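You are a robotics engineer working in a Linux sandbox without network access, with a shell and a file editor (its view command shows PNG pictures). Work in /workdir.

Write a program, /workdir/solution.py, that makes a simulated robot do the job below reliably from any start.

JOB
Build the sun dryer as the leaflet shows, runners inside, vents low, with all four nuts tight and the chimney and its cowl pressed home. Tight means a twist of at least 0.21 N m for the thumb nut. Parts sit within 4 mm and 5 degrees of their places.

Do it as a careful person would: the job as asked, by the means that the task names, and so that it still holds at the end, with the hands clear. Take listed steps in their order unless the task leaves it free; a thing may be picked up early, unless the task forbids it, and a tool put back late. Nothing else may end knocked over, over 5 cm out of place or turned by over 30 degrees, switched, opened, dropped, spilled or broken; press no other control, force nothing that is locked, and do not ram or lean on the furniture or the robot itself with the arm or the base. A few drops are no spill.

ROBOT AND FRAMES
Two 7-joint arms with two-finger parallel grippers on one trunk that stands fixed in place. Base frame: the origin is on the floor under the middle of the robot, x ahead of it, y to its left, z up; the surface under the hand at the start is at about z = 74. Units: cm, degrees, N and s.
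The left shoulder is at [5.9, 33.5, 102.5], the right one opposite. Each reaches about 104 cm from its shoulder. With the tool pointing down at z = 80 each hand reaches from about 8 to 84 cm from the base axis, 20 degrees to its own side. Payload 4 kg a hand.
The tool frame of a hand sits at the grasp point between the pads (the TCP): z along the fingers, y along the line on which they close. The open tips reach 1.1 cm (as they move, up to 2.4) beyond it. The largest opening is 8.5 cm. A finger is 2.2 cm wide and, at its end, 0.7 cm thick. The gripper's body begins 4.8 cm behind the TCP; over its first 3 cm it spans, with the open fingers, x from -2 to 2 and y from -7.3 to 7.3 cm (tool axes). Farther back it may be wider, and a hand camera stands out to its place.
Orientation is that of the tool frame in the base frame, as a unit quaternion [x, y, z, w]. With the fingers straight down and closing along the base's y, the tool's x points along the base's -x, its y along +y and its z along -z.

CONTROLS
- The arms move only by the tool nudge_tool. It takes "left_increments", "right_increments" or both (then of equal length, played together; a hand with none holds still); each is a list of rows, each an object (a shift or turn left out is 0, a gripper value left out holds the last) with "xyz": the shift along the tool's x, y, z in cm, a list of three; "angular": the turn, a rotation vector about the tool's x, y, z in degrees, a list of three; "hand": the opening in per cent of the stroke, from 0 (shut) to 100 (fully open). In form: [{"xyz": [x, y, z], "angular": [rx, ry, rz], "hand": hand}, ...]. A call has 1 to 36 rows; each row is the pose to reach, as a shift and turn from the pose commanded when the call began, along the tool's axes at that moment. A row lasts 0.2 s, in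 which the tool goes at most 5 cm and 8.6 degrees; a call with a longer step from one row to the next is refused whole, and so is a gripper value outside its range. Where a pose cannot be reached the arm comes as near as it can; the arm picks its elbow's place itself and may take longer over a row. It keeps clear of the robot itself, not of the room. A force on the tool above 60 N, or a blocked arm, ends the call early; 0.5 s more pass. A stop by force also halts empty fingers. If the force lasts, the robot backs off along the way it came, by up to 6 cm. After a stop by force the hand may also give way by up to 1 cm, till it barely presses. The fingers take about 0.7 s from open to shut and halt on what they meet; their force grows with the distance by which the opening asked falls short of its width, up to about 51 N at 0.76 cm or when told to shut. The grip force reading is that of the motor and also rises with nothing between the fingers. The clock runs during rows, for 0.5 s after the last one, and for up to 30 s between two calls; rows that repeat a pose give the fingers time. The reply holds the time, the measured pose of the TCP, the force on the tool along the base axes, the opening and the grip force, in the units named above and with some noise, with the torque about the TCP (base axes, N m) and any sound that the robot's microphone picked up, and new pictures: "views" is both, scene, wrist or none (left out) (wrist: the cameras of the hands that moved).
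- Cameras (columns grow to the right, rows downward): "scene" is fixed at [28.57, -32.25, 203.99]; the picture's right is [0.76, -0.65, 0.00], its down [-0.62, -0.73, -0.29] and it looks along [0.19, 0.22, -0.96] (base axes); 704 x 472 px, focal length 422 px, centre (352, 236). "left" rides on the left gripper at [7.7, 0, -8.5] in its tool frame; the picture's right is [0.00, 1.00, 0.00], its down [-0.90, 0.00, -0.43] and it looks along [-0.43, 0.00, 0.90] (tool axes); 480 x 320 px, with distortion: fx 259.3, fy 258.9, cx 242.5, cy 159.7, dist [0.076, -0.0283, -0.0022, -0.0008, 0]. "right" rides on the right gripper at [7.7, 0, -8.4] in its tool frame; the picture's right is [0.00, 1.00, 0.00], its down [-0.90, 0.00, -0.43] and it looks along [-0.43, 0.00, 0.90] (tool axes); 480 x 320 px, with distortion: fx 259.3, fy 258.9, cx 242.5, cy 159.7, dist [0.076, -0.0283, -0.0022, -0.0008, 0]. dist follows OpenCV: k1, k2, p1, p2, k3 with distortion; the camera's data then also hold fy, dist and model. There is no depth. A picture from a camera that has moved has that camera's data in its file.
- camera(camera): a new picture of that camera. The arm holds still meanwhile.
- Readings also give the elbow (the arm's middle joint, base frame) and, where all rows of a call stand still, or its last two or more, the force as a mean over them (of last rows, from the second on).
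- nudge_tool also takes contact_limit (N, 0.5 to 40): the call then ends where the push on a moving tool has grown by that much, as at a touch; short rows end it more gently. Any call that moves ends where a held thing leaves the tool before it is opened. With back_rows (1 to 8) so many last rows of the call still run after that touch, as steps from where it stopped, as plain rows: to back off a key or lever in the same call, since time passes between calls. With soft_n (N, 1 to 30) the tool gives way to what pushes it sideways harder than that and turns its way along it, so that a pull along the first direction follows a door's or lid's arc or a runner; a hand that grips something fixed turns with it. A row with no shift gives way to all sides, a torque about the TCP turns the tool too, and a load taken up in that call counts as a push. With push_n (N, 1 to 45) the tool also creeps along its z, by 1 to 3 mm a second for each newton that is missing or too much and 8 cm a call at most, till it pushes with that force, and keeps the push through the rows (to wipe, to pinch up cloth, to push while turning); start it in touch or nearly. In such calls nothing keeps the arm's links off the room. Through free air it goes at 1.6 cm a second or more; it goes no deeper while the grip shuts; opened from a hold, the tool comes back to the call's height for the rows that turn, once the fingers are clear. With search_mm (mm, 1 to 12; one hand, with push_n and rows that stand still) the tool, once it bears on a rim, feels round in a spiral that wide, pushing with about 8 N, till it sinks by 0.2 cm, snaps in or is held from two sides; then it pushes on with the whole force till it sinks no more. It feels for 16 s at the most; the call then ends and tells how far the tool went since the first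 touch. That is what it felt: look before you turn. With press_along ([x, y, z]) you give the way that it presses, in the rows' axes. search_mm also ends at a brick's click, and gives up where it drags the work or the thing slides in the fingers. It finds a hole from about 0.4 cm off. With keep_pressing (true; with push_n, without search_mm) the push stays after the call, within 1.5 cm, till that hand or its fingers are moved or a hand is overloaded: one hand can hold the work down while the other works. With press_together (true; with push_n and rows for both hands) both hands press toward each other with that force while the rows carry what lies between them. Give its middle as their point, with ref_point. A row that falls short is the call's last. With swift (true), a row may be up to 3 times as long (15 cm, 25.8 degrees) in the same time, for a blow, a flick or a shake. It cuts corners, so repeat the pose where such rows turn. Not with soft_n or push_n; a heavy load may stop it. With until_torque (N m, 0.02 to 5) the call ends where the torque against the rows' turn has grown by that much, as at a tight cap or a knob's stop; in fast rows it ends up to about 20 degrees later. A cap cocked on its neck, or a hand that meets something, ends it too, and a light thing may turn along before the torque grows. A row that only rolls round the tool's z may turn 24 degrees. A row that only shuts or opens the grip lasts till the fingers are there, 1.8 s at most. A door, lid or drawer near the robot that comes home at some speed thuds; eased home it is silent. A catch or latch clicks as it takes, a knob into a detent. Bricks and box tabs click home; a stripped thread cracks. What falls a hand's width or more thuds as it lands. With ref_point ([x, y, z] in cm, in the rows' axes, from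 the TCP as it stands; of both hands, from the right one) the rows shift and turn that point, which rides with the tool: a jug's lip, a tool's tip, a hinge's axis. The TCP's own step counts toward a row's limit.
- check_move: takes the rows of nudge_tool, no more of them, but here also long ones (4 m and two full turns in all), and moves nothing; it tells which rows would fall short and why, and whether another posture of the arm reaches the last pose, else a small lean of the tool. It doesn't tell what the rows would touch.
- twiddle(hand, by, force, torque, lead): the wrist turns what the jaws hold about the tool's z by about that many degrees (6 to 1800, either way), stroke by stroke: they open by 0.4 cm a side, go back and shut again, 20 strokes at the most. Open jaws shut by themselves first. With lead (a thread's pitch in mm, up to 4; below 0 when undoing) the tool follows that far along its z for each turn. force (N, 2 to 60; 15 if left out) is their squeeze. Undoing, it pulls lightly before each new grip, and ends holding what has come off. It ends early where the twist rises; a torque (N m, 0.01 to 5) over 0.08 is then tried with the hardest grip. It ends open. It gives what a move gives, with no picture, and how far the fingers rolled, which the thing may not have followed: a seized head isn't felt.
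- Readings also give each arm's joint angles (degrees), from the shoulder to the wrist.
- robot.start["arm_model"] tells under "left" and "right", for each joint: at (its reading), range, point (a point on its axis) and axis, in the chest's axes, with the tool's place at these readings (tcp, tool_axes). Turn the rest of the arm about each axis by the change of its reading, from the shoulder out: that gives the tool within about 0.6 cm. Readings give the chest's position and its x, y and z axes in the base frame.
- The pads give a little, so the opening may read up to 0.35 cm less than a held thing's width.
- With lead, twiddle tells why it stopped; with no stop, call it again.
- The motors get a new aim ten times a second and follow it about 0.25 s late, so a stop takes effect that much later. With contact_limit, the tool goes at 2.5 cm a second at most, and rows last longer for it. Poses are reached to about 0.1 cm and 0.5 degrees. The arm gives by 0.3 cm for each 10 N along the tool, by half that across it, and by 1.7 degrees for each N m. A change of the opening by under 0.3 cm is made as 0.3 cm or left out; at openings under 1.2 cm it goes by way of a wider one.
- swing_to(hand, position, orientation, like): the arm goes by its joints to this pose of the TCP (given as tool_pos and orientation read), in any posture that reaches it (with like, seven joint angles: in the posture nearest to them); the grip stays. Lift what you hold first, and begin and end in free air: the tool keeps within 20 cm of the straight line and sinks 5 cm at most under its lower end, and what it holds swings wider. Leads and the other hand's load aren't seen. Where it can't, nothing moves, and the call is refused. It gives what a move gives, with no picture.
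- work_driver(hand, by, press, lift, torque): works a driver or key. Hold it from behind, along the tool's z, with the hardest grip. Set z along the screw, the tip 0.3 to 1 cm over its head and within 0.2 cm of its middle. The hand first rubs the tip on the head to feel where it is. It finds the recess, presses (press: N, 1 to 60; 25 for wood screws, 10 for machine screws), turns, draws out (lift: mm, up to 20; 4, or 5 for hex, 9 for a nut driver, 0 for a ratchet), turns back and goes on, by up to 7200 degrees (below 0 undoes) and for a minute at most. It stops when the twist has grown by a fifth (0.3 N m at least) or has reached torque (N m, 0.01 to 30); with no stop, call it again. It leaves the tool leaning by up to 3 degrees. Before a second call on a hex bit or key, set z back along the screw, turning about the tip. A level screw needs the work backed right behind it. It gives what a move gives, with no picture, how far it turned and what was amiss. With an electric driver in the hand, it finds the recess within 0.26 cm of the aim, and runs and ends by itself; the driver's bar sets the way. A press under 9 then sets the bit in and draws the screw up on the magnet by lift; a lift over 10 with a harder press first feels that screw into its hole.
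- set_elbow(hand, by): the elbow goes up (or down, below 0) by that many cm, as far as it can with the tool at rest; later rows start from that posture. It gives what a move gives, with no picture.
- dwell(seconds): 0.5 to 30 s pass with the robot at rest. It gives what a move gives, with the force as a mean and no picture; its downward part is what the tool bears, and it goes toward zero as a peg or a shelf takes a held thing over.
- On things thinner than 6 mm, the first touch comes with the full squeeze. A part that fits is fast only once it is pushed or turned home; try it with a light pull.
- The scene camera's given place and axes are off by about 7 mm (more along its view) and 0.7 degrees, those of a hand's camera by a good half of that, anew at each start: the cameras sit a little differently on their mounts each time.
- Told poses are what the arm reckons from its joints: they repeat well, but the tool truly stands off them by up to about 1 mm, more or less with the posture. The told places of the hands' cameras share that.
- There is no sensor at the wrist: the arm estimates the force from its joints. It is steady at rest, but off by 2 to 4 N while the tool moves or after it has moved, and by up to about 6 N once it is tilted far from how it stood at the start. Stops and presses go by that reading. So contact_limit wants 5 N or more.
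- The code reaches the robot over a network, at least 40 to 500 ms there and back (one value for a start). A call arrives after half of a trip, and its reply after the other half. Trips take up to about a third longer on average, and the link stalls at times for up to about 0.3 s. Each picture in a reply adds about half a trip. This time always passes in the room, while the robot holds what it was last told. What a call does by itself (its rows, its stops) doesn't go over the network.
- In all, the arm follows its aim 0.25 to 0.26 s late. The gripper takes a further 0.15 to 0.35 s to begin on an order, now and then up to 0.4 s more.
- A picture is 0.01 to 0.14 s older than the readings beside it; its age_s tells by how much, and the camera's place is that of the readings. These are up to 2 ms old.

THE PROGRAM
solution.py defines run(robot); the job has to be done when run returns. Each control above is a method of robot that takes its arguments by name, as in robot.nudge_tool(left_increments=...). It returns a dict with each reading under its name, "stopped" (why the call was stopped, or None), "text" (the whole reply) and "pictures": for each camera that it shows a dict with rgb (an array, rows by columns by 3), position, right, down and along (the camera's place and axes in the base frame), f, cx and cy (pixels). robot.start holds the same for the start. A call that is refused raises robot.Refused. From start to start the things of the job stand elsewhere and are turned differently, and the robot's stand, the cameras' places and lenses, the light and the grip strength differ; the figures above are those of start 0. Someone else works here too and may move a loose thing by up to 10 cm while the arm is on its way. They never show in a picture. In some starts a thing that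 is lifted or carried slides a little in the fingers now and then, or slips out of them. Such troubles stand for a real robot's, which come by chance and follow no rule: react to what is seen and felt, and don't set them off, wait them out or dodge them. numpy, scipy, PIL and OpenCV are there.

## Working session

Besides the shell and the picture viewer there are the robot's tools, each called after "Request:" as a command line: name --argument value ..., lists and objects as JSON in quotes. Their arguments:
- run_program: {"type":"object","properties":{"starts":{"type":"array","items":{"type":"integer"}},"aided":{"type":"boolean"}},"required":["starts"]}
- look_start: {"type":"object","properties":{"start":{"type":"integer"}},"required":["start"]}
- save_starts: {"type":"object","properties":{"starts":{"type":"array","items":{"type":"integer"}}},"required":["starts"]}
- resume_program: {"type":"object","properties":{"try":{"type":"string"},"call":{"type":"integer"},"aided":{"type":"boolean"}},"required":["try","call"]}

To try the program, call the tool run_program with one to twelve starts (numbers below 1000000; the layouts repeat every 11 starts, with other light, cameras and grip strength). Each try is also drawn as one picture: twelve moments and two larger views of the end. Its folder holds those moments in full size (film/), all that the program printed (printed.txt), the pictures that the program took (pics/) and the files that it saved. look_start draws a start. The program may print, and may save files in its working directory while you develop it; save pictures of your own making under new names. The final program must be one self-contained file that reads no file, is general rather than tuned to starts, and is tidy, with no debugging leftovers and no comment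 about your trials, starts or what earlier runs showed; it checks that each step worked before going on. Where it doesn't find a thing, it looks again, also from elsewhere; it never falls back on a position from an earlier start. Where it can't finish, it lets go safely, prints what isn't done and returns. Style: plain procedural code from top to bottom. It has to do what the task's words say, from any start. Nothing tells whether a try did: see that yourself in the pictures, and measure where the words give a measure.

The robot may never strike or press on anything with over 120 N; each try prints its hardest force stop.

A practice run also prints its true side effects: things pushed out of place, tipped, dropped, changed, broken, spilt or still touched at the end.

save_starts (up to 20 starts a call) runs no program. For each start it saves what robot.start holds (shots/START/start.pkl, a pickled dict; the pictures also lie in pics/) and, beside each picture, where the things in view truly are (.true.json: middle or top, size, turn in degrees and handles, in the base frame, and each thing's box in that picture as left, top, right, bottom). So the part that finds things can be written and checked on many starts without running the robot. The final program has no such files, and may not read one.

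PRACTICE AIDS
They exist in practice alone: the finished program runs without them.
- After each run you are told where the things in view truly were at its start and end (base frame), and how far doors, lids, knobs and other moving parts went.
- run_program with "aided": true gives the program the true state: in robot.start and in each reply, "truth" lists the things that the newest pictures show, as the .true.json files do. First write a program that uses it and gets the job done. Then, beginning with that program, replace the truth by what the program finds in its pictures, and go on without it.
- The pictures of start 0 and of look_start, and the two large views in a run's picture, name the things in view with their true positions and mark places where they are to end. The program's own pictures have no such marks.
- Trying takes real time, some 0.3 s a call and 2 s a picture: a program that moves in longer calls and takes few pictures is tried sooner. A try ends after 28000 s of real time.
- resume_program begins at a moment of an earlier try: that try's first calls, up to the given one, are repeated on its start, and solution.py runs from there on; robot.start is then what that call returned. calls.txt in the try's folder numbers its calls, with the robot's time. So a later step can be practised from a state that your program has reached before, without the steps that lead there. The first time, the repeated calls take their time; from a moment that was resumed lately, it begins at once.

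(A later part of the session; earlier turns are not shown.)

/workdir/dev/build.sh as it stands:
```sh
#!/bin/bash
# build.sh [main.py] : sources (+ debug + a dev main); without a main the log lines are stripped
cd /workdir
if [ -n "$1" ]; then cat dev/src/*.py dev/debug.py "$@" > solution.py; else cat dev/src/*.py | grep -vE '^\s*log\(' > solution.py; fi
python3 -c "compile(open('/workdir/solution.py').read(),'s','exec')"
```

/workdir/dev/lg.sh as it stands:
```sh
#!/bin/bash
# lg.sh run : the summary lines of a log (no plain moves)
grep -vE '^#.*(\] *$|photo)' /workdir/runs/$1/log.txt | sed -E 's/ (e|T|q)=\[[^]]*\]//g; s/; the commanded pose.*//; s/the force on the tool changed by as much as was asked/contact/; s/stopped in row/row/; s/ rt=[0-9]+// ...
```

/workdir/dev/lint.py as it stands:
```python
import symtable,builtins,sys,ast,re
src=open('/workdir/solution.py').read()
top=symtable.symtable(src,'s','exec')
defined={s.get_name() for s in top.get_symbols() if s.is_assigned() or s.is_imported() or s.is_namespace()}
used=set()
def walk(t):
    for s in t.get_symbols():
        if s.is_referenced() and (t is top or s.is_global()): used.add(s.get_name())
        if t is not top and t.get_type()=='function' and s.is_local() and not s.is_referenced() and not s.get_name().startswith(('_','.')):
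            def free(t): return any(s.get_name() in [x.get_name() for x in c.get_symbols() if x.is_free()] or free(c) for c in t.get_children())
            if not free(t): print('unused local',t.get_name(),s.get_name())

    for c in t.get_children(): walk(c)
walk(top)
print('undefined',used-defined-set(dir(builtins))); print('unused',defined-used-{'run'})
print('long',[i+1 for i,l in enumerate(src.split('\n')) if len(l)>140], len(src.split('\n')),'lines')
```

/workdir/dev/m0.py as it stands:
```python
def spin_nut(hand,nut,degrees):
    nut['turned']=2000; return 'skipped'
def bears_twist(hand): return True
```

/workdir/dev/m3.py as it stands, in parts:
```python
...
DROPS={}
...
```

```bash
cd /workdir; cat dev/src/45_search.py dev/src/47_strays.py
```

```text
# ---------------------------------------------------------------- searching in pictures

CELL = 0.4
WORK_AREA = (20, 100, -88, 60)


def colour_classes(shot):
    """Each pixel's colour, judged against the green of the table; -1 where a hand is in the way."""
    if "colours" not in shot:
        rgb = cv2.GaussianBlur(shot["rgb"], (0, 0), 0.7)[::2, ::2] + 1
        green = (rgb[..., 1] > 1.12 * rgb[..., 0]) & (rgb[..., 1] > 1.08 * rgb[..., 2])
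        if green.mean() > 0.08:
            S["green"][shot["hand"]] = np.median(rgb[green], 0)
        tone = np.log(rgb / S["green"][shot["hand"]])
        warm, yellow, bright = tone[..., 0] - tone[..., 1], tone[..., 1] - tone[..., 2], tone.mean(2)
        grey = (warm > 0.15) & (warm < 0.36) & (yellow < -0.1)
        colours = np.select([(warm > 0.85) & (bright > -1.4), grey & (bright < -0.15), grey, warm < 0.36, yellow > 1.6 * (warm - 0.46)],
                            [RED, BLACK, WHITE, PLAIN, LIGHT], DARK)
        shot["dull"] = ~np.isin(colours, (RED, BLACK)) & (bright < 0.55)
        fx, fy, cx, cy, *distortion = shot["lens"]
        pixels = 2.0 * np.indices(colours.shape)[::-1].reshape(2, -1).T + 0.5
        rays = cv2.undistortPoints(pixels[:, None], np.array([[fx, 0, cx], [0, fy, cy], [0, 0, 1]]), np.array(distortion))[:, 0]
        shot["far"] = apply(eye_pose(shot), 90 * np.c_[rays, np.ones(len(rays))]).reshape(rgb.shape)
        covered = hidden(shot, shot["far"][::2, ::2].reshape(-1, 3), []).reshape(colours[::2, ::2].shape)
        shot["colours"] = np.where(np.kron(ndimage.binary_dilation(covered), np.ones((2, 2))), -1, colours)
    return shot["colours"]


def unexplained(shot, colour, known):
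    """Two layers: the pixels of this colour that no known thing accounts for, and the pixels that have a say."""
    colours = colour_classes(shot)
    left_over = colours == colour
    if any(thing["kind"] == "lid" and thing.get("placed") for thing in known):
        known = [thing for thing in known if thing["kind"] not in INNER_PARTS]
    for thing, (paints, pixels) in itertools.product(known, (((colour, PLAIN), True), ((GLASS,), shot["dull"]))):
        solids, back, doubt = thing["shape"]["solids"], inv(pose_in(shot, thing)), left_over & pixels
        solids = solids[np.isin(solids[:, 7], paints)]
        if len(solids):
            left_over[doubt] = ~blocked(apply(back, shot["far"][doubt]), apply(back, eye_pose(shot)[:3, 3]), solids, 0.4)
    return np.stack([left_over, left_over | ((colours != colour) & (colours >= 0))], -1).astype(np.float32)


def evidence(shots, layers, grid, height):
    """For each cell of the grid, how well the shots agree that the colour is there at that height."""
    points = np.concatenate([grid, np.full(grid.shape[:2] + (1,), height)], -1)
    total = np.zeros(grid.shape, np.float32)
    for shot, layer in zip(shots, layers):
        total += cv2.remap(layer, project(shot, points).astype(np.float32) / 2, None, cv2.INTER_LINEAR)
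    return ((total[..., 0] + 0.05) / (total[..., 1] + 0.1)) ** 2


def cells(x0, x1, y0, y1):
    return np.stack(np.meshgrid(np.arange(x0, x1, CELL), np.arange(y0, y1, CELL)), -1)


def find_table(shots):
    """The outline of the green table top."""
    grid = cells(*WORK_AREA)
    green = evidence(shots, [unexplained(shot, PLAIN, []) for shot in shots], grid, S["table"]) > 0.8
    S["table top"] = cv2.convexHull(grid[ndimage.binary_opening(green, np.ones((7, 7)))].astype(np.float32))


def inside_table(point):
    return cv2.pointPolygonTest(S["table top"], (float(point[0]), float(point[1])), True)


def main_colour(thing):
    solids = thing["shape"]["solids"]
    return np.bincount(solids[:, 7].astype(int), solids[:, 3:6].prod(1) * (solids[:, 7] != PLAIN)).argmax()


def matches(shots, group, known, area, yaws, count):
    """The likeliest ways in which a rigid group may have been slid over the table, by its main colour, with scores."""
    colour = main_colour(group[0])
    bodies = [(thing["pose"], thing["shape"]["solids"][thing["shape"]["solids"][:, 7] == colour]) for thing in group]
    spots = np.vstack([apply(pose, corners(row)) for pose, solids in bodies for row in solids])
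    middle = (spots.min(0) + spots.max(0))[:2] / 2
    half = int((np.linalg.norm(spots[:, :2] - middle, axis=1).max() + 2.5) / CELL)
    own = CELL * np.stack(np.meshgrid(*2 * [np.arange(-half, half + 1)]), -1) + middle
    heights = np.linspace(min(spots[:, 2].max(), S["table"] + 14) - 0.1, spots[:, 2].min() + 0.1, 2 + min(12, int(np.ptp(spots[:, 2]))))
    slices = [np.any([distances(apply(inv(pose), np.c_[own.reshape(-1, 2), np.full(own.size // 2, z)]), solids) < 0.1
                      for pose, solids in bodies], 0) for z in heights]
    wide = np.flatnonzero(np.sum(slices, 1) > 0.6 * np.sum(slices, 1).max())
    layers = [unexplained(shot, colour, known) for shot in shots]
    grid = cells(*(np.array(area) + half * CELL * np.array([-1, 1, -1, 1])))
    sections = []
    for i in wide[np.unique(np.linspace(0, 0.7 * len(wide), 3).astype(int))]:
        body = slices[i].reshape(own.shape[:2])
        filled = body | (ndimage.binary_closing(body, np.ones((9, 9))) & (body.sum() * CELL ** 2 > 30))
        outside = ndimage.distance_transform_edt(~filled) * CELL
        band = (outside > 0.7) & (outside < 2)
        sections.append((evidence(shots, layers, grid, heights[i]), (body / body.sum() - band / band.sum()).astype(np.float32)))
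    scores = [np.mean([cv2.filter2D(seen, -1, cv2.warpAffine(pattern, cv2.getRotationMatrix2D((half, half), -yaw, 1), pattern.shape))
                       for seen, pattern in sections], 0)[half:-half, half:-half] for yaw in yaws]
    best, best_yaw, grid = np.max(scores, 0), np.array(yaws)[np.argmax(scores, 0)], grid[half:-half, half:-half]
    found = []
    while len(found) < count and best.max() > max([0.15] + [0.6 * score for _, score in found]):
        cell = np.unravel_index(best.argmax(), best.shape)
        if inside_table(grid[cell]) > -0.5:
            found.append((shift(*grid[cell], 0) @ turn(Z, best_yaw[cell]) @ shift(*-middle, 0), float(best[cell])))
        best[np.linalg.norm(grid - grid[cell], axis=2) < 2.5] = -1
    return found


def lying(kind, tilt, floor=0.0):
    """The pose in which a thing of this kind touches the table, or a floor above it, tipped by so many degrees."""
    pose = turn(Y, tilt)
    return raised(pose, S["table"] + floor - apply(pose, SHAPES[kind]["points"])[:, 2].min())


def tipped(thing):
    return angle(where(thing)[:3, 2], Z)


def middle_of(things):
    return np.mean([apply(where(thing), thing["shape"]["middle"]) for thing in things], 0)


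def lowest_point(thing):
    return apply(where(thing), thing["shape"]["points"])[:, 2].min()


def floor_under(point, things):
    """The height of the table, or of the highest of the things, at this place."""
    column = np.r_[point[:2], S["table"]] + np.outer(np.arange(0, 24, 0.1), Z)
    filled = np.any([distances(apply(inv(where(thing)), column), thing["shape"]["solids"]) < 0.06 for thing in things], 0)
    return column[filled, 2].max(initial=S["table"])


def supported(thing, known):
    return lowest_point(thing) < floor_under(middle_of([thing]), known) + 0.6


def on_its_side(thing):
    return 20 < tipped(thing) < 160


def variants(thing):
    """The poses of the thing that its colours do not tell from the one that it has."""
    if "rack" in thing and thing["kind"] != "post":
        return [thing["pose"] @ shift(0, y, 0) @ turn(X, lean) for y in (0, -0.5, 0.5) for lean in (0, -3.5, 3.5, -7, 7)]
    pivot = shift(middle_of([thing]))
    spins = range(0, 360, {"post": 90, "lid": 180, "leaflet": 180}.get(thing["kind"], 360))
    ends = (0, 180) if on_its_side(thing) else (0,)
    return [pivot @ turn(Z, yaw) @ inv(pivot) @ thing["pose"] @ turn(Z, spin) for yaw in ends for spin in spins]


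def play_of(thing):
    """How far a thing that has been found may be from where it is taken to be."""
    if "rack" in thing:
        return 0.4, 0.4, 0.005, 1.5, 1.5, 3
    rise, tilt = (0.1, 1) if "stray" in thing else (0.01, 0.3) if thing["kind"] in SMALL_PARTS else (0.005, 0.1)
    return (0.7, 0.7, rise, tilt, tilt, 20) if thing["kind"] in SMALL_PARTS else (1, 1, rise, tilt, tilt, 4)


def merit(thing):
    """How well a thing that has been fitted accounts for the edges in the pictures."""
    return thing["support"] + 40 * thing["seen"]


def measure(shots, thing, reaches=(7, 5, 3, 2, 1.5)):
    """Fits a thing on the table to the shots, in each of its variants. Gives the share of its outline that was seen."""
    trials = [{**thing, "pose": pose} for pose in variants(thing)]
    for trial in trials:
        fit(shots, [([trial], play_of(thing))], without(S["things"], [thing]), reaches)
    thing.update(max(trials, key=lambda trial: merit(trial) + 3 * (trial is trials[0])))
    return thing["seen"]


def locate(shots, group, area=WORK_AREA, count=3):
    """Searches the area for a group of things that rest in a usual way and gives them their poses. Says whether they were found."""
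    everything, known = S["things"], without(S["things"], group)
    S["things"], kind = known, group[0]["kind"]
    rests = [[thing["pose"] for thing in group]]
    if len(group) == 1 and "rack" not in group[0]:
        floors = (0, STAND_HEIGHT) if kind == "nut" else (0,)
        rests = [[lying(kind, tilt, floor)] for floor in floors for tilt in REST_TILTS.get(kind, (0,))[:2]]
    best = (0, None)
    for poses in rests:
        start = [{**thing, "pose": pose} for thing, pose in zip(group, poses)]
        yaws = range(0, 360, 4) if kind not in SMALL_PARTS else range(0, 360, 12) if on_its_side(start[0]) else [0]
        for move, score in matches(shots, start, known, area, yaws, count):
            trial = [{**thing, "pose": move @ thing["pose"]} for thing in start]
            if len(trial) > 1:
                fit(shots, [(trial, (1, 1, 0.005, 0.1, 0.1, 4))], known, (9, 7, 5, 3, 2, 1.5))
                if not trial[0].get("placed"):
                    fit(shots, [([thing], (0.1, 0.1, 0.005, 2, 2, 0.5)) for thing in trial], known, (4, 3, 2, 1.5))
            else:
                measure(shots, trial[0], (9, 7, 5, 3, 2, 1.5))
            overlap = min(gap_between(a["pose"], a["shape"], where(b), b["shape"]) for a in trial for b in known)
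            if len(trial) > 1 or "rack" in trial[0] or supported(trial[0], known):
                best = max(best, (share_seen(trial) + 0.5 * score + min(overlap + 0.6, 0), trial), key=lambda choice: choice[0])
    S["things"] = everything
    if best[0] > 0.75:
        for thing, trial in zip(group, best[1]):
            thing.update(trial, certainty=best[0])
    return best[0] > 0.75


# ---------------------------------------------------------------- things that have fallen or been moved

QUARTER_TURNS = [turn(way) for way in Rotation.create_group("O").as_rotvec(degrees=True)]
ADRIFT = (1, 1, 1, 8, 8, 8)


@functools.cache
def surface(kind, count=200):
    """Points all over a thing, from its middle, and their normals scaled by the area that each stands for."""
    solids, bounds = SHAPES[kind]["solids"], SHAPES[kind]["bounds"][0]
    solids = solids[~np.isin(solids[:, 7], (PLAIN, GLASS)) | (kind in SMALL_PARTS)]
    cloud = bounds[:3] + (bounds[3:6] + 0.1) * (2 * qmc.Halton(3, scramble=False).random(30000) - 1)
    skin = np.abs(distances(cloud, solids) - 0.05) < 0.05
    points = cloud[skin][:count]
    normals = unit(np.stack([distances(points + 0.01 * axis, solids) - distances(points, solids) for axis in (X, Y, Z)], 1))
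    return points - SHAPES[kind]["middle"], normals * skin.mean() * (2 * bounds[3:6] + 0.2).prod() / 0.1 / len(points)


def foreground(shot, colour, known):
    """For each pixel how much it speaks for a thing of this main colour, or below zero against it."""
    own, counts = np.moveaxis(unexplained(shot, colour, known), 2, 0)
    eye, rim = eye_pose(shot)[:3, 3], S["table top"][:, 0]
    rays = shot["far"] - eye
    ground = eye + rays * (S["table"] - eye[2]) / np.minimum(rays[..., 2:], -1)
    inward = (np.roll(rim, -1, 0) - rim)[:, ::-1] * [-1, 1]
    on_table = (ground[..., :2] @ inward.T > (rim * inward).sum(1)).all(2)
    strange = on_table & (colour_classes(shot) > PLAIN)
    strange[strange] = ~hidden(shot, ground[strange], known, 0.6)
    return cv2.GaussianBlur((on_table * np.select([own > 0, strange], [1, 0.4], -0.5 * counts)).astype(np.float32), (0, 0), 1)


def in_view(shots, layers, points):
    return [cv2.remap(layer, project(shot, points).astype(np.float32) / 2, None, cv2.INTER_LINEAR) for shot, layer in zip(shots, layers)]


def coverage(shots, layers, kind, middles, turns):
    """How much of the foreground, in square cm, a thing covers at each of these places and orientations."""
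    points, normals = (part @ turns.as_matrix().transpose(0, 2, 1) for part in surface(kind))
    points += middles[:, None]
    total = -20 * np.maximum(S["table"] - 0.3 - points[..., 2].min(1), 0)
    for shot, values in zip(shots, in_view(shots, layers, points)):
        sights = eye_pose(shot)[:3, 3] - points
        facing = np.maximum(np.einsum("npi,npi->np", normals, sights), 0)
        total += (values * facing * 30 ** 2 / np.maximum(np.linalg.norm(sights, axis=2), 16) ** 3).sum(1) / len(shots)
    return total


def silhouette_search(shots, layers, kind, area):
    """Climbs from many guesses toward the poses that cover the foreground best. Gives a few middles and orientations."""
    dice = np.random.default_rng(0)
    spots = dice.uniform((*area[::2], S["table"]), (*area[1::2], S["table"] + 17), (400, 400, 3))
    agreement = np.sum(in_view(shots, layers, spots), 0).ravel() + dice.uniform(0, 0.5 * len(shots), 400 * 400)
    middles, turns = spots.reshape(-1, 3)[np.argsort(-agreement)[:120]], Rotation.random(120, random_state=dice)
    size = np.linalg.norm(SHAPES[kind]["bounds"][0, 3:6])
    for scale, keep in zip(np.geomspace(1, 0.05, 30), np.geomspace(120, 4, 30).astype(int)):
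        count, brood = len(middles), min(1500 // len(middles), 60)
        steps = dice.normal(size=(count, brood, 6)) * dice.uniform(size=(count, brood, 1)) * scale * (np.arange(brood) > 0)[:, None]
        middles = np.repeat(middles, brood, 0) + (0.5 + 0.3 * size) * steps.reshape(-1, 6)[:, :3]
        turns = Rotation.from_rotvec(0.8 * steps.reshape(-1, 6)[:, 3:]) * turns[np.repeat(np.arange(count), brood)]
        scores = coverage(shots, layers, kind, middles, turns)
        fittest = np.arange(count) * brood + scores.reshape(count, brood).argmax(1)
        fittest = fittest[np.argsort(-scores[fittest])[:keep]]
        middles, turns = middles[fittest], turns[fittest]
    return middles, turns


def locate_stray(shots, thing, area):
    """Searches the area for a thing that may lie in any way and on anything. Says whether it was found."""
    kind, known = thing["kind"], without(S["things"], [thing])
    layers = [foreground(shot, main_colour(thing), known) for shot in shots]
    middles, turns = silhouette_search(shots, layers, kind, area)
    if kind in SMALL_PARTS:
        lays = [turn(Z, yaw) @ turn(Y, tilt) for tilt in REST_TILTS[kind] for yaw in range(0, 360, 30 if tilt % 180 else 360)]
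    else:
        lays = [turn(turns[0].as_rotvec(degrees=True)) @ quarter for quarter in QUARTER_TURNS]
        lays = [lay for lay in lays if kind not in FLAT_PARTS or lay[2, 2] > 0]
    cover = coverage(shots, layers, kind, np.tile(middles[0], (len(lays), 1)), Rotation.from_matrix(np.array(lays)[:, :3, :3]))
    trials = [make_thing(kind, shift(middles[0]) @ lays[i] @ shift(-thing["shape"]["middle"]))
              for i in np.flatnonzero((cover > 0.7 * cover.max()) | (kind in SMALL_PARTS))]
    for trial in trials:
        fit(shots, [([trial], (1, 1, 1, 1, 1, 20) if kind in SMALL_PARTS else ADRIFT)], known, (13, 9, 7, 5, 3, 2, 1.5))
    best = max([trial for trial in trials if kind not in SMALL_PARTS or supported(trial, known)], key=merit, default={"seen": 0})
    log('stray',kind,len(shots),cover.max().round(1),[('%.2f/%.0f/%.0f'%(t['seen'],t['support'],tipped(t))) for t in sorted(trials,key=merit)[::-1][:5]],best.get('pose',np.eye(4))[:3,3],len(trials))
    if best["seen"] > 0.5:
        thing.update(best, stray=True)
        thing.pop("rack", None)
    return best["seen"] > 0.5
```

```bash
cd /workdir; cat > dev/d.py <<'E'
DROPS.update({5:{'screen':0.6,'nut':0.6,'cowl':0.5},6:{'lid':0.6,'thermometer':0.5,'nut':0.9},1:{'heat plate':0.7,'chimney':0.8},2:{'end wall':0.7,'cowl':0.9},
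3:{'nut':0.3,'thermometer':0.95,'screen':0.2},4:{'heat plate':0.3,'lid':0.15,'cowl':0.2}})
E
dev/build.sh dev/m0.py dev/m3.py dev/d.py; python3 dev/lint.py | head -20
```

```text
unused local edge n1
unused local edge n2
unused local opening step
unused local opening up
unused local cylinder side
unused local corners outline
unused local without left_out
unused local hidden grow
unused local fit wobble
unused local fit mount
unused local matches known
unused local matches colour
unused local matches z
unused local matches yaw
unused local variants pivot
unused local variants spins
unused local locate move
unused local in_view points
unused local locate_stray turns
unused local beads poses
```

Request:
run_program --starts '[49,39,45,46,47,48]' --aided true

```text
start 49: the program ran to its end; ended at 585 s after 281 calls; force stops 0; side effects: none; picture: runs/025_start49/film.png
truly, at the start (base frame, cm): dryer base middle [55.0, -13.4, 75.2], turned -91.0 degrees; corner post middle [58.8, -38.3, 82.4], turned -86.0 degrees; corner post middle [64.0, -37.9, 82.4], turned -86.0 degrees; corner post middle [69.2, -37.5, 82.4], turned -86.0 degrees; corner post middle [74.4, -37.1, 82.4], turned -86.0 degrees; end wall middle [70.5, -15.0, 80.3], turned 94.0 degrees; vented wall middle [77.9, -14.5, 80.3], turned -86.0 degrees; end wall middle [73.9, -14.8, 80.3], turned 94.0 degrees; vented wall middle [81.3, -14.3, 80.3], turned -86.0 degrees; heat plate middle [70.9, 30.9, 75.4], turned 155.0 degrees; drying screen middle [44.5, -60.2, 75.4], turned 83.0 degrees; drying screen middle [72.8, -56.5, 75.4], turned 154.0 degrees; glazed lid middle [43.0, 31.7, 75.9], turned -90.0 degrees; thermometer middle [36.6, -14.7, 75.7], turned 96.0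 degrees; thumb nut middle [54.5, 9.7, 76.0], turned -165.0 degrees; thumb nut middle [76.2, 12.3, 74.8], turned 175.0 degrees
truly, at the end (base frame, cm): dryer base middle [55.0, -13.4, 75.2], turned -91.0 degrees; corner post middle [45.6, -26.5, 82.2], turned -1.0 degrees; corner post middle [46.0, -0.1, 82.2], turned -91.0 degrees; corner post middle [64.4, -0.3, 82.2], turned 179.0 degrees; corner post middle [64.0, -26.7, 82.2], turned 89.0 degrees; end wall middle [54.8, -26.2, 81.9], turned -1.0 degrees; vented wall middle [45.8, -13.4, 81.9], turned -90.0 degrees; end wall middle [55.1, -0.7, 81.9], turned 179.0 degrees; vented wall middle [64.2, -13.5, 81.9], turned -91.0 degrees; heat plate middle [55.1, -13.3, 77.8], turned 89.0 degrees; drying screen middle [55.0, -13.5, 82.2], turned 89.0 degrees; drying screen middle [71.7, -40.8, 77.9], turned -149.0 degrees; glazed lid middle [43.0, 31.7, 75.9], turned -90.0 degrees; thermometer middle [36.6, -14.7, 75.7], turned 96.0 degrees; thumb nut middle [54.5, 9.7, 76.0], turned -165.0 degrees; chimney middle [46.6, -38.0, 75.8], turned 66.0 degrees
dev drop
the fingers met something on their way to the screen
the fingers met something on their way to the screen
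the fingers met something on their way to the screen
the fingers met something on their way to the screen
the fingers met something on their way to the screen
the fingers met something on their way to the screen
the fingers met something on their way to the screen
the fingers met something on their way to the screen
Not built in: screen, lid, nut, nut, nut, nut, chimney, thermometer, cowl

start 39: the program ran to its end; ended at 881 s after 436 calls; force stops 0; side effects: none; picture: runs/025_start39/film.png
truly, at the start (base frame, cm): dryer base middle [49.2, -15.4, 75.2], turned -90.0 degrees; corner post middle [33.5, -37.8, 82.4], turned -90.0 degrees; corner post middle [38.7, -37.9, 82.4], turned -90.0 degrees; corner post middle [43.9, -37.9, 82.4], turned -90.0 degrees; corner post middle [49.1, -38.0, 82.4], turned -90.0 degrees; end wall middle [66.7, -21.5, 80.3], turned 73.0 degrees; vented wall middle [73.8, -23.7, 80.3], turned -107.0 degrees; end wall middle [69.9, -22.5, 80.3], turned 73.0 degrees; vented wall middle [77.0, -24.7, 80.3], turned -107.0 degrees; heat plate middle [65.5, 31.9, 75.4], turned -94.0 degrees; drying screen middle [33.8, -58.1, 75.4], turned -94.0 degrees; drying screen middle [72.5, -54.3, 75.4], turned -57.0 degrees; glazed lid middle [39.0, 35.8, 75.9], turned 79.0 degrees; thermometer middle [37.4, 11.1, 75.7], turned -104.0 degrees; thumb nut middle [28.0, 8.2, 74.8], turned 133.0 degrees; thumb nut middle [71.0, 3.0, 74.8], turned -65.0 degrees
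truly, at the end (base frame, cm): dryer base middle [49.2, -15.4, 75.2], turned -90.0 degrees; corner post middle [58.4, -28.7, 82.2], turned 90.0 degrees; corner post middle [40.1, -2.2, 82.2], turned -90.0 degrees; corner post middle [39.9, -28.6, 82.2], turned 0.0 degrees; end wall middle [49.1, -28.2, 81.9], turned 0.0 degrees; vented wall middle [58.4, -15.5, 81.9], turned -90.0 degrees; end wall middle [49.3, -2.6, 81.9], turned 180.0 degrees; vented wall middle [40.0, -15.3, 81.9], turned -90.0 degrees; heat plate middle [49.2, -15.5, 77.8], turned -90.0 degrees; drying screen middle [49.3, -15.4, 82.2], turned -91.0 degrees; drying screen middle [49.3, -15.4, 85.0], turned -91.0 degrees; glazed lid middle [49.3, -15.5, 89.3], turned -90.0 degrees; thermometer middle [49.3, -7.7, 88.3], turned -105.0 degrees; thumb nut middle [40.1, -2.2, 90.0], turned -113.0 degrees; thumb nut middle [39.9, -28.6, 90.0], turned -158.0 degrees; thumb nut middle [58.4, -28.7, 90.0], turned 67.0 degrees
the vented wall did not go in
dev drop
The sun dryer is built.

start 45: the program ran to its end; ended at 933 s after 434 calls; force stops 0; side effects: none; picture: runs/025_start45/film.png
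truly, at the start (base frame, cm): dryer base middle [51.4, -8.6, 75.2], turned -89.0 degrees; corner post middle [51.9, -29.0, 82.4], turned -90.0 degrees; corner post middle [57.1, -29.1, 82.4], turned -90.0 degrees; corner post middle [62.3, -29.1, 82.4], turned -90.0 degrees; corner post middle [67.5, -29.1, 82.4], turned -90.0 degrees; end wall middle [68.1, -8.4, 80.3], turned 90.0 degrees; vented wall middle [75.5, -8.4, 80.3], turned -90.0 degrees; end wall middle [71.5, -8.4, 80.3], turned 90.0 degrees; vented wall middle [78.9, -8.4, 80.3], turned -90.0 degrees; heat plate middle [65.3, 30.4, 75.4], turned -177.0 degrees; drying screen middle [38.5, -50.2, 75.4], turned -86.0 degrees; drying screen middle [63.9, -53.7, 75.4], turned 110.0 degrees; glazed lid middle [38.6, 35.1, 75.9], turned -86.0 degrees; thermometer middle [32.0, -10.5, 75.7], turned -163.0 degrees; thumb nut middle [24.9, 13.3, 74.8], turned -122.0 degrees; thumb nut middle [45.6, 14.2, 74.8], turned 140.0 degrees
truly, at the end (base frame, cm): dryer base middle [51.4, -8.6, 75.2], turned -89.0 degrees; corner post middle [41.9, 4.4, 82.2], turned -89.0 degrees; corner post middle [42.5, -22.0, 82.2], turned 1.0 degrees; corner post middle [60.9, -21.6, 82.2], turned 91.0 degrees; end wall middle [51.7, -21.4, 81.9], turned 1.0 degrees; vented wall middle [60.6, -8.4, 81.9], turned -89.0 degrees; end wall middle [51.2, 4.2, 81.9], turned -179.0 degrees; vented wall middle [42.2, -8.7, 81.9], turned -89.0 degrees; heat plate middle [51.3, -8.7, 77.8], turned 91.0 degrees; drying screen middle [51.4, -8.6, 82.2], turned -89.0 degrees; drying screen middle [51.5, -8.5, 85.0], turned 91.0 degrees; glazed lid middle [51.4, -8.7, 89.3], turned -89.0 degrees; thermometer middle [51.2, -0.9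, 88.3], turned -118.0 degrees; thumb nut middle [60.9, -21.6, 90.0], turned 158.0 degrees; thumb nut middle [41.9, 4.4, 90.0], turned 113.0 degrees; thumb nut middle [42.5, -22.0, 90.0], turned -21.0 degrees
the vented wall has to be taken in another way
the right hand did not get there (stopped in row 5 (right hand): the held thing left the tool; the commanded pose is now the measured one)
the fingers closed to 0.0 cm on the lid
the lid was not where it had been
dev drop
The sun dryer is built.

start 46: the program ran to its end; ended at 912 s after 401 calls; force stops 0; side effects: none; picture: runs/025_start46/film.png
truly, at the start (base frame, cm): dryer base middle [50.0, -15.0, 75.2], turned -90.0 degrees; corner post middle [45.1, -36.3, 82.4], turned -99.0 degrees; corner post middle [50.2, -37.1, 82.4], turned -99.0 degrees; corner post middle [55.3, -37.9, 82.4], turned -99.0 degrees; corner post middle [60.5, -38.8, 82.4], turned -99.0 degrees; end wall middle [67.4, -24.2, 80.3], turned 95.0 degrees; vented wall middle [74.8, -23.5, 80.3], turned -85.0 degrees; end wall middle [70.8, -23.9, 80.3], turned 95.0 degrees; vented wall middle [78.2, -23.2, 80.3], turned -85.0 degrees; heat plate middle [66.6, 34.8, 75.4], turned -116.0 degrees; drying screen middle [33.6, -66.8, 75.4], turned 96.0 degrees; drying screen middle [63.4, -62.1, 75.4], turned 15.0 degrees; glazed lid middle [38.3, 36.6, 75.9], turned -98.0 degrees; thermometer middle [27.6, -21.2, 75.7], turned -5.0 degrees; thumb nut middle [41.9, 13.9, 74.8], turned -74.0 degrees; thumb nut middle [76.2, 2.4, 74.8], turned 134.0 degrees
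truly, at the end (base frame, cm): dryer base middle [50.0, -15.0, 75.2], turned -90.0 degrees; corner post middle [59.2, -28.2, 82.2], turned 90.0 degrees; corner post middle [40.8, -28.2, 82.2], turned 0.0 degrees; corner post middle [40.8, -1.8, 82.2], turned -90.0 degrees; end wall middle [50.0, -2.2, 81.9], turned 180.0 degrees; vented wall middle [59.2, -15.0, 81.9], turned -90.0 degrees; end wall middle [50.0, -27.8, 81.9], turned 0.0 degrees; vented wall middle [40.9, -14.9, 81.9], turned -90.0 degrees; heat plate middle [50.0, -14.9, 77.8], turned -90.0 degrees; drying screen middle [50.1, -14.9, 85.0], turned 90.0 degrees; drying screen middle [50.0, -14.9, 82.2], turned 90.0 degrees; glazed lid middle [50.0, -15.0, 89.3], turned -90.0 degrees; thermometer middle [50.0, -7.2, 88.3], turned 38.0 degrees; thumb nut middle [40.8, -1.8, 90.0], turned -68.0 degrees; thumb nut middle [40.8, -28.2, 90.0], turned 112.0 degrees; thumb nut middle [59.2, -28.2, 90.0], turned 23.0 degrees
the post has to be taken in another way
the end wall did not go in
dev drop
the fingers closed to 0.0 cm on the nut
the nut was not where it had been
The sun dryer is built.

start 47: the program ran to its end; ended at 964 s after 460 calls; force stops 0; side effects: none; picture: runs/025_start47/film.png
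truly, at the start (base frame, cm): dryer base middle [49.8, -14.1, 75.2], turned -96.0 degrees; corner post middle [40.8, -38.2, 82.4], turned -86.0 degrees; corner post middle [46.0, -37.8, 82.4], turned -86.0 degrees; corner post middle [51.2, -37.4, 82.4], turned -86.0 degrees; corner post middle [56.4, -37.1, 82.4], turned -86.0 degrees; end wall middle [69.5, -26.5, 80.3], turned 119.0 degrees; vented wall middle [76.1, -22.9, 80.3], turned -61.0 degrees; end wall middle [72.5, -24.8, 80.3], turned 119.0 degrees; vented wall middle [79.0, -21.2, 80.3], turned -61.0 degrees; heat plate middle [63.9, 28.6, 75.4], turned 104.0 degrees; drying screen middle [37.8, -57.7, 75.4], turned -91.0 degrees; drying screen middle [69.2, -59.0, 75.4], turned -69.0 degrees; glazed lid middle [36.3, 35.9, 75.9], turned 79.0 degrees; thermometer middle [28.5, -27.1, 75.7], turned 120.0 degrees; thumb nut middle [34.3, 5.7, 74.8], turned -89.0 degrees; thumb nut middle [68.2, -3.1, 74.8], turned -39.0 degrees
truly, at the end (base frame, cm): dryer base middle [49.8, -14.1, 75.2], turned -96.0 degrees; corner post middle [42.0, 0.0, 82.2], turned -96.0 degrees; corner post middle [39.2, -26.3, 82.2], turned -6.0 degrees; corner post middle [57.5, -28.2, 82.2], turned 84.0 degrees; corner post middle [60.3, -1.9, 82.2], turned 174.0 degrees; end wall middle [51.1, -1.4, 81.9], turned 174.0 degrees; vented wall middle [58.9, -15.1, 81.9], turned -96.0 degrees; end wall middle [48.4, -26.8, 81.9], turned -6.0 degrees; vented wall middle [40.6, -13.1, 81.9], turned -96.0 degrees; heat plate middle [49.8, -14.1, 77.8], turned 84.0 degrees; drying screen middle [49.7, -14.2, 82.2], turned -96.0 degrees; drying screen middle [49.8, -14.1, 85.0], turned -96.0 degrees; glazed lid middle [49.7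, -14.1, 89.3], turned -96.0 degrees; thermometer middle [50.5, -6.3, 88.3], turned 119.0 degrees; thumb nut middle [42.0, 0.0, 90.0], turned -74.0 degrees; thumb nut middle [57.5, -28.2, 90.0], turned -73.0 degrees
the post has to be taken in another way
the heat plate did not go in
dev drop
the nut has to be taken in another way
dev drop
dev drop
The sun dryer is built.

start 48: the program ran to its end; ended at 1459 s after 624 calls; force stops 0; side effects: none; picture: runs/025_start48/film.png
truly, at the start (base frame, cm): dryer base middle [50.0, -15.0, 75.2], turned -90.0 degrees; corner post middle [39.0, -35.5, 82.4], turned -94.0 degrees; corner post middle [44.1, -35.8, 82.4], turned -94.0 degrees; corner post middle [49.3, -36.2, 82.4], turned -94.0 degrees; corner post middle [54.5, -36.5, 82.4], turned -94.0 degrees; end wall middle [67.4, -15.2, 80.3], turned 72.0 degrees; vented wall middle [74.4, -17.6, 80.3], turned -108.0 degrees; end wall middle [70.6, -16.3, 80.3], turned 72.0 degrees; vented wall middle [77.7, -18.6, 80.3], turned -108.0 degrees; heat plate middle [67.5, 25.8, 75.4], turned 79.0 degrees; drying screen middle [38.2, -66.1, 75.4], turned -86.0 degrees; drying screen middle [69.2, -56.6, 75.4], turned -51.0 degrees; glazed lid middle [43.7, 29.4, 75.9], turned 91.0 degrees; thermometer middle [26.2, 2.8, 75.7], turned 93.0 degrees; thumb nut middle [68.2, 1.9, 74.8], turned -29.0 degrees; thumb nut middle [25.2, 14.5, 74.8], turned 93.0 degrees
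truly, at the end (base frame, cm): dryer base middle [50.0, -15.0, 75.2], turned -90.0 degrees; corner post middle [59.2, -28.2, 82.2], turned 90.0 degrees; corner post middle [40.8, -1.8, 82.2], turned -91.0 degrees; corner post middle [40.8, -28.2, 82.2], turned 0.0 degrees; end wall middle [50.0, -27.8, 81.9], turned 0.0 degrees; vented wall middle [59.2, -15.0, 81.9], turned -90.0 degrees; end wall middle [50.1, -2.2, 81.9], turned -180.0 degrees; vented wall middle [40.8, -14.9, 81.9], turned -90.0 degrees; heat plate middle [49.9, -15.0, 77.8], turned -90.0 degrees; drying screen middle [50.1, -15.0, 82.2], turned -90.0 degrees; drying screen middle [50.1, -15.1, 85.0], turned -90.0 degrees; glazed lid middle [49.9, -14.9, 89.3], turned -90.0 degrees; thermometer middle [50.0, -7.1, 88.3], turned 137.0 degrees; thumb nut middle [40.8, -1.8, 90.0], turned -69.0 degrees; thumb nut middle [59.2, -28.2, 90.0], turned 23.0 degrees; thumb nut middle [59.2, -1.8, 90.0], turned 67.0 degrees
dev drop
the cowl was not where it had been
the cowl was not where it had been
the cowl was not where it had been
the cowl was not where it had been
the cowl was not where it had been
the cowl was not where it had been
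the cowl was not where it had been
there is no way to take the cowl to its place
Not built in: cowl
```

```bash
cd /workdir; dev/lg.sh 025_start49 200 | grep -n -E 'MOVE ASIDE|DEVDROP' ; dev/lg.sh 025_start49 220 | sed -n '/DEVDROP/,$p' | head -30; echo; dev/lg.sh 025_start48 220 | sed -n '/DEVDROP/,$p' | head -40; grep -h DEVDROP runs/025*/log.txt
```

```text
28:MOVE ASIDE nut right 1.1
98:DEVDROP screen [ 66.02 -29.12 94.67]
DEVDROP screen [ 66.02 -29.12 94.67]
TROUBLE dev drop
stray screen 2 61.5 ['0.90/447/12', '0.90/447/12'] [ 71.75 -40.41 76.54] 2
FOUND AGAIN screen 3 0.86 [ 71.78 -40.42 76.55] tip 12 True
PLAN screen transfer right 0.5 slant 12 (1.4, 2.9, 0.75, 0.0)
pre-grasp screen 0.99 334.0 [ 0.01 0.04 -0.04 0.02 0.33 -0.26]
#240 t=515.5 fetch/pick_up/grip r nudge n=8 p=[71.85, -41.04, 81.79] F=[-0.6, 0.6, 1.4] w=2.92 row 6 (right hand): contact
TROUBLE the fingers met something on their way to the screen
PLAN screen transfer right 0.9 slant 12 (1.4, 2.9, 0.75, 0.0)
pre-grasp screen 0.98 305.0 [-0.1 -0. -0.02 0.3 -0.2 -0.03]
#246 t=527.3 fetch/pick_up/grip r nudge n=8 p=[71.82, -41.01, 81.8] F=[-0.3, 0.8, 3.9] w=2.89 row 6 (right hand): contact
TROUBLE the fingers met something on their way to the screen
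PLAN screen transfer right 2.4 slant 12 (1.4, 2.9, 0.75, 0.0)
pre-grasp screen 0.96 290.0 [0.05 0.02 0.02 0.03 0.01 0.13]
#251 t=533.9 fetch/pick_up/grip r nudge n=8 p=[71.85, -41.06, 81.76] F=[-0.4, 1.1, 3.3] w=2.96 row 6 (right hand): contact
TROUBLE the fingers met something on their way to the screen
PLAN screen transfer right 3.2 slant 20 (1.4, 2.9, 0.75, 0.4)
pre-grasp screen 0.99 305.0 [-0.04 -0.09 -0.02 -0.17 0.07 -0.03]
#256 t=540.9 fetch/pick_up/grip r nudge n=8 p=[71.51, -40.52, 82.1] F=[-0.7, 1.9, 2.9] w=2.96 row 6 (right hand): contact
TROUBLE the fingers met something on their way to the screen
PLAN screen transfer right 3.3 slant 12 (1.4, 2.9, 0.75, 0.0)
pre-grasp screen 0.99 333.0 [ 0.02 0.04 0.01 -0.2 0.09 0.1 ]
#262 t=552.4 fetch/pick_up/grip r nudge n=8 p=[71.84, -41.07, 81.77] F=[-1.2, 0.2, 1.7] w=2.92 row 6 (right hand): contact
TROUBLE the fingers met something on their way to the screen
PLAN screen transfer right 3.4 slant 20 (1.4, 2.9, 0.75, 0.9)
pre-grasp screen 0.97 228.0 [ 0.09 -0.15 -0. -0.17 -0.1 -0.14]
#267 t=559.3 fetch/pick_up/grip r nudge n=8 p=[72.74, -42.27, 81.74] F=[-1.3, 0.2, 2.3] w=2.89 row 6 (right hand): contact
TROUBLE the fingers met something on their way to the screen
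PLAN screen transfer right 5.3 slant 21 (1.4, 2.9, 0.75, 0.9)
pre-grasp screen 0.97 228.0 [-0.01 -0.01 0. 0.1 0.1 -0.02]

DEVDROP cowl [ 30.66 -21.09 82.45]
TROUBLE dev drop
stray cowl 2 5.4 ['0.60/17/63', '0.47/15/63', '0.45/6/63', '0.45/6/90', '0.44/6/90'] [0. 0. 0.] 37
stray cowl 3 5.9 ['0.58/49/155', '0.55/43/155', '0.61/35/63', '0.51/37/155', '0.55/35/155'] [ 36.38 -21.47 78.21] 37
stray cowl 4 3.1 ['0.54/32/63', '0.49/31/155', '0.51/27/155', '0.53/26/63', '0.49/27/155'] [ 38.89 -20.95 75.29] 37
stray cowl 5 1.9 ['0.46/25/155', '0.47/23/63', '0.47/20/155', '0.53/18/63', '0.46/17/63'] [ 35.86 -20.88 78.08] 37
LOST cowl 5 0.44 [ 38.89 -20.95 75.29] tip 63 True
stray cowl 5 0.0 ['0.00/0/90', '0.00/0/90', '0.15/-10/63', '0.14/-11/90', '0.16/-12/90'] [0. 0. 0.] 37
PLAN cowl pick_to_hand_over left 2.0 slant 37 (4.8, 6.3, 0.75, 0.5)
pre-grasp cowl 0.07 40.0 [ 1.61 0.16 3.18 -158.93 0. 80.17]
second look 0.05 94.0 [ 0.13 -0.03 0.1 0.31 0.34 -0.15]
stray cowl 3 0.5 ['0.23/-6/90', '0.22/-8/63', '0.00/0/90', '0.00/0/63', '0.20/-9/90'] [0. 0. 0.] 37
stray cowl 4 0.0 ['0.61/12/90', '0.47/5/155', '0.40/3/90', '0.38/3/155', '0.38/2/90'] [0. 0. 0.] 37
stray cowl 5 0.0 ['0.43/5/155', '0.33/1/90', '0.34/0/155', '0.27/-1/90', '0.27/-1/63'] [0. 0. 0.] 37
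stray cowl 6 0.4 ['0.28/-4/90', '0.21/-3/155', '0.21/-4/63', '0.19/-4/155', '0.18/-4/155'] [0. 0. 0.] 37
stray cowl 7 0.0 ['0.36/-1/155', '0.35/-4/155', '0.28/-3/90', '0.28/-4/63', '0.26/-6/63'] [0. 0. 0.] 37
LOST cowl 7 0.12 [26.71 51.72 75.12] tip 63 True
TROUBLE the cowl was not where it had been
stray cowl 5 0.1 ['0.42/2/63', '0.32/1/90', '0.29/-1/155', '0.29/-1/0', '0.28/-0/63'] [0. 0. 0.] 37
PLAN cowl pick_to_hand_over left 2.0 slant 37 (4.8, 6.3, 0.75, 0.5)
pre-grasp cowl 0.05 40.0 [ 1.61 -0.03 3.18 158.82 0.04 -80.09]
second look 0.09 93.0 [ 0.13 -0.14 0.13 2.94 0.2 -1.45]
stray cowl 3 0.5 ['0.23/-7/63', '0.22/-7/90', '0.21/-8/63', '0.00/0/90', '0.00/0/63'] [0. 0. 0.] 37
stray cowl 4 0.0 ['0.28/-0/63', '0.28/-2/0', '0.27/-3/155', '0.29/-4/90', '0.29/-4/155'] [0. 0. 0.] 37
stray cowl 5 0.0 ['0.41/3/63', '0.33/-0/155', '0.35/-4/155', '0.30/-2/63', '0.32/-3/155'] [0. 0. 0.] 37
stray cowl 6 0.0 ['0.53/7/63', '0.50/5/90', '0.50/4/90', '0.47/4/90', '0.42/3/63'] [0. 0. 0.] 37
stray cowl 7 0.0 ['0.00/-14/63', '0.09/-22/63', '0.02/-20/63', '0.03/-21/0', '0.04/-24/155'] [0. 0. 0.] 37
LOST cowl 7 0.15 [26.67 50.75 75.12] tip 63 True
TROUBLE the cowl was not where it had been
stray cowl 5 0.1 ['0.38/2/63', '0.31/-1/63', '0.28/0/90', '0.29/-1/155', '0.27/-0/63'] [40.7 57.3 75.6] 37
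PLAN cowl pick_to_hand_over left 2.0 slant 37 (4.8, 6.3, 0.75, 0.5)
pre-grasp cowl 0.02 40.0 [ 1.77 -0.05 3.52 158.12 0.02 -79.93]
second look 0.06 94.0 [ 0.11 0.02 0.2 0.63 0.02 -0.32]
stray cowl 3 0.6 ['0.23/-8/90', '0.00/0/90', '0.00/0/63', '0.00/0/63', '0.20/-9/63'] [0. 0. 0.] 37
stray cowl 4 0.0 ['0.12/-20/63', '0.14/-28/63', '0.13/-28/63', '0.14/-30/63', '0.08/-33/0'] [0. 0. 0.] 37
stray cowl 5 0.0 ['0.11/-32/63', '0.09/-33/63', '0.14/-42/63', '0.14/-43/63', '0.15/-46/155'] [0. 0. 0.] 37
stray cowl 6 0.1 ['0.29/-1/63', '0.24/-4/63', '0.26/-9/90', '0.20/-7/0', '0.24/-9/63'] [0. 0. 0.] 37
stray cowl 7 0.3 ['0.26/-2/63', '0.26/-5/90', '0.18/-4/155', '0.16/-4/155', '0.19/-6/155'] [0. 0. 0.] 37
LOST cowl 7 0.10 [26.65 52.2 75.12] tip 63 True
TROUBLE the cowl was not where it had been
DEVDROP nut [37.17  1.51 92.64]
DEVDROP chimney [ 51.51 -16.57  96.6 ]
DEVDROP end wall [50.06 -1.8  92.42]
DEVDROP screen [ 69.29 -58.9   90.63]
DEVDROP nut [34.26  5.7  81.4 ]
DEVDROP thermometer [49.86 -7.43 92.65]
DEVDROP cowl [ 30.66 -21.09  82.45]
DEVDROP screen [ 66.02 -29.12  94.67]
```

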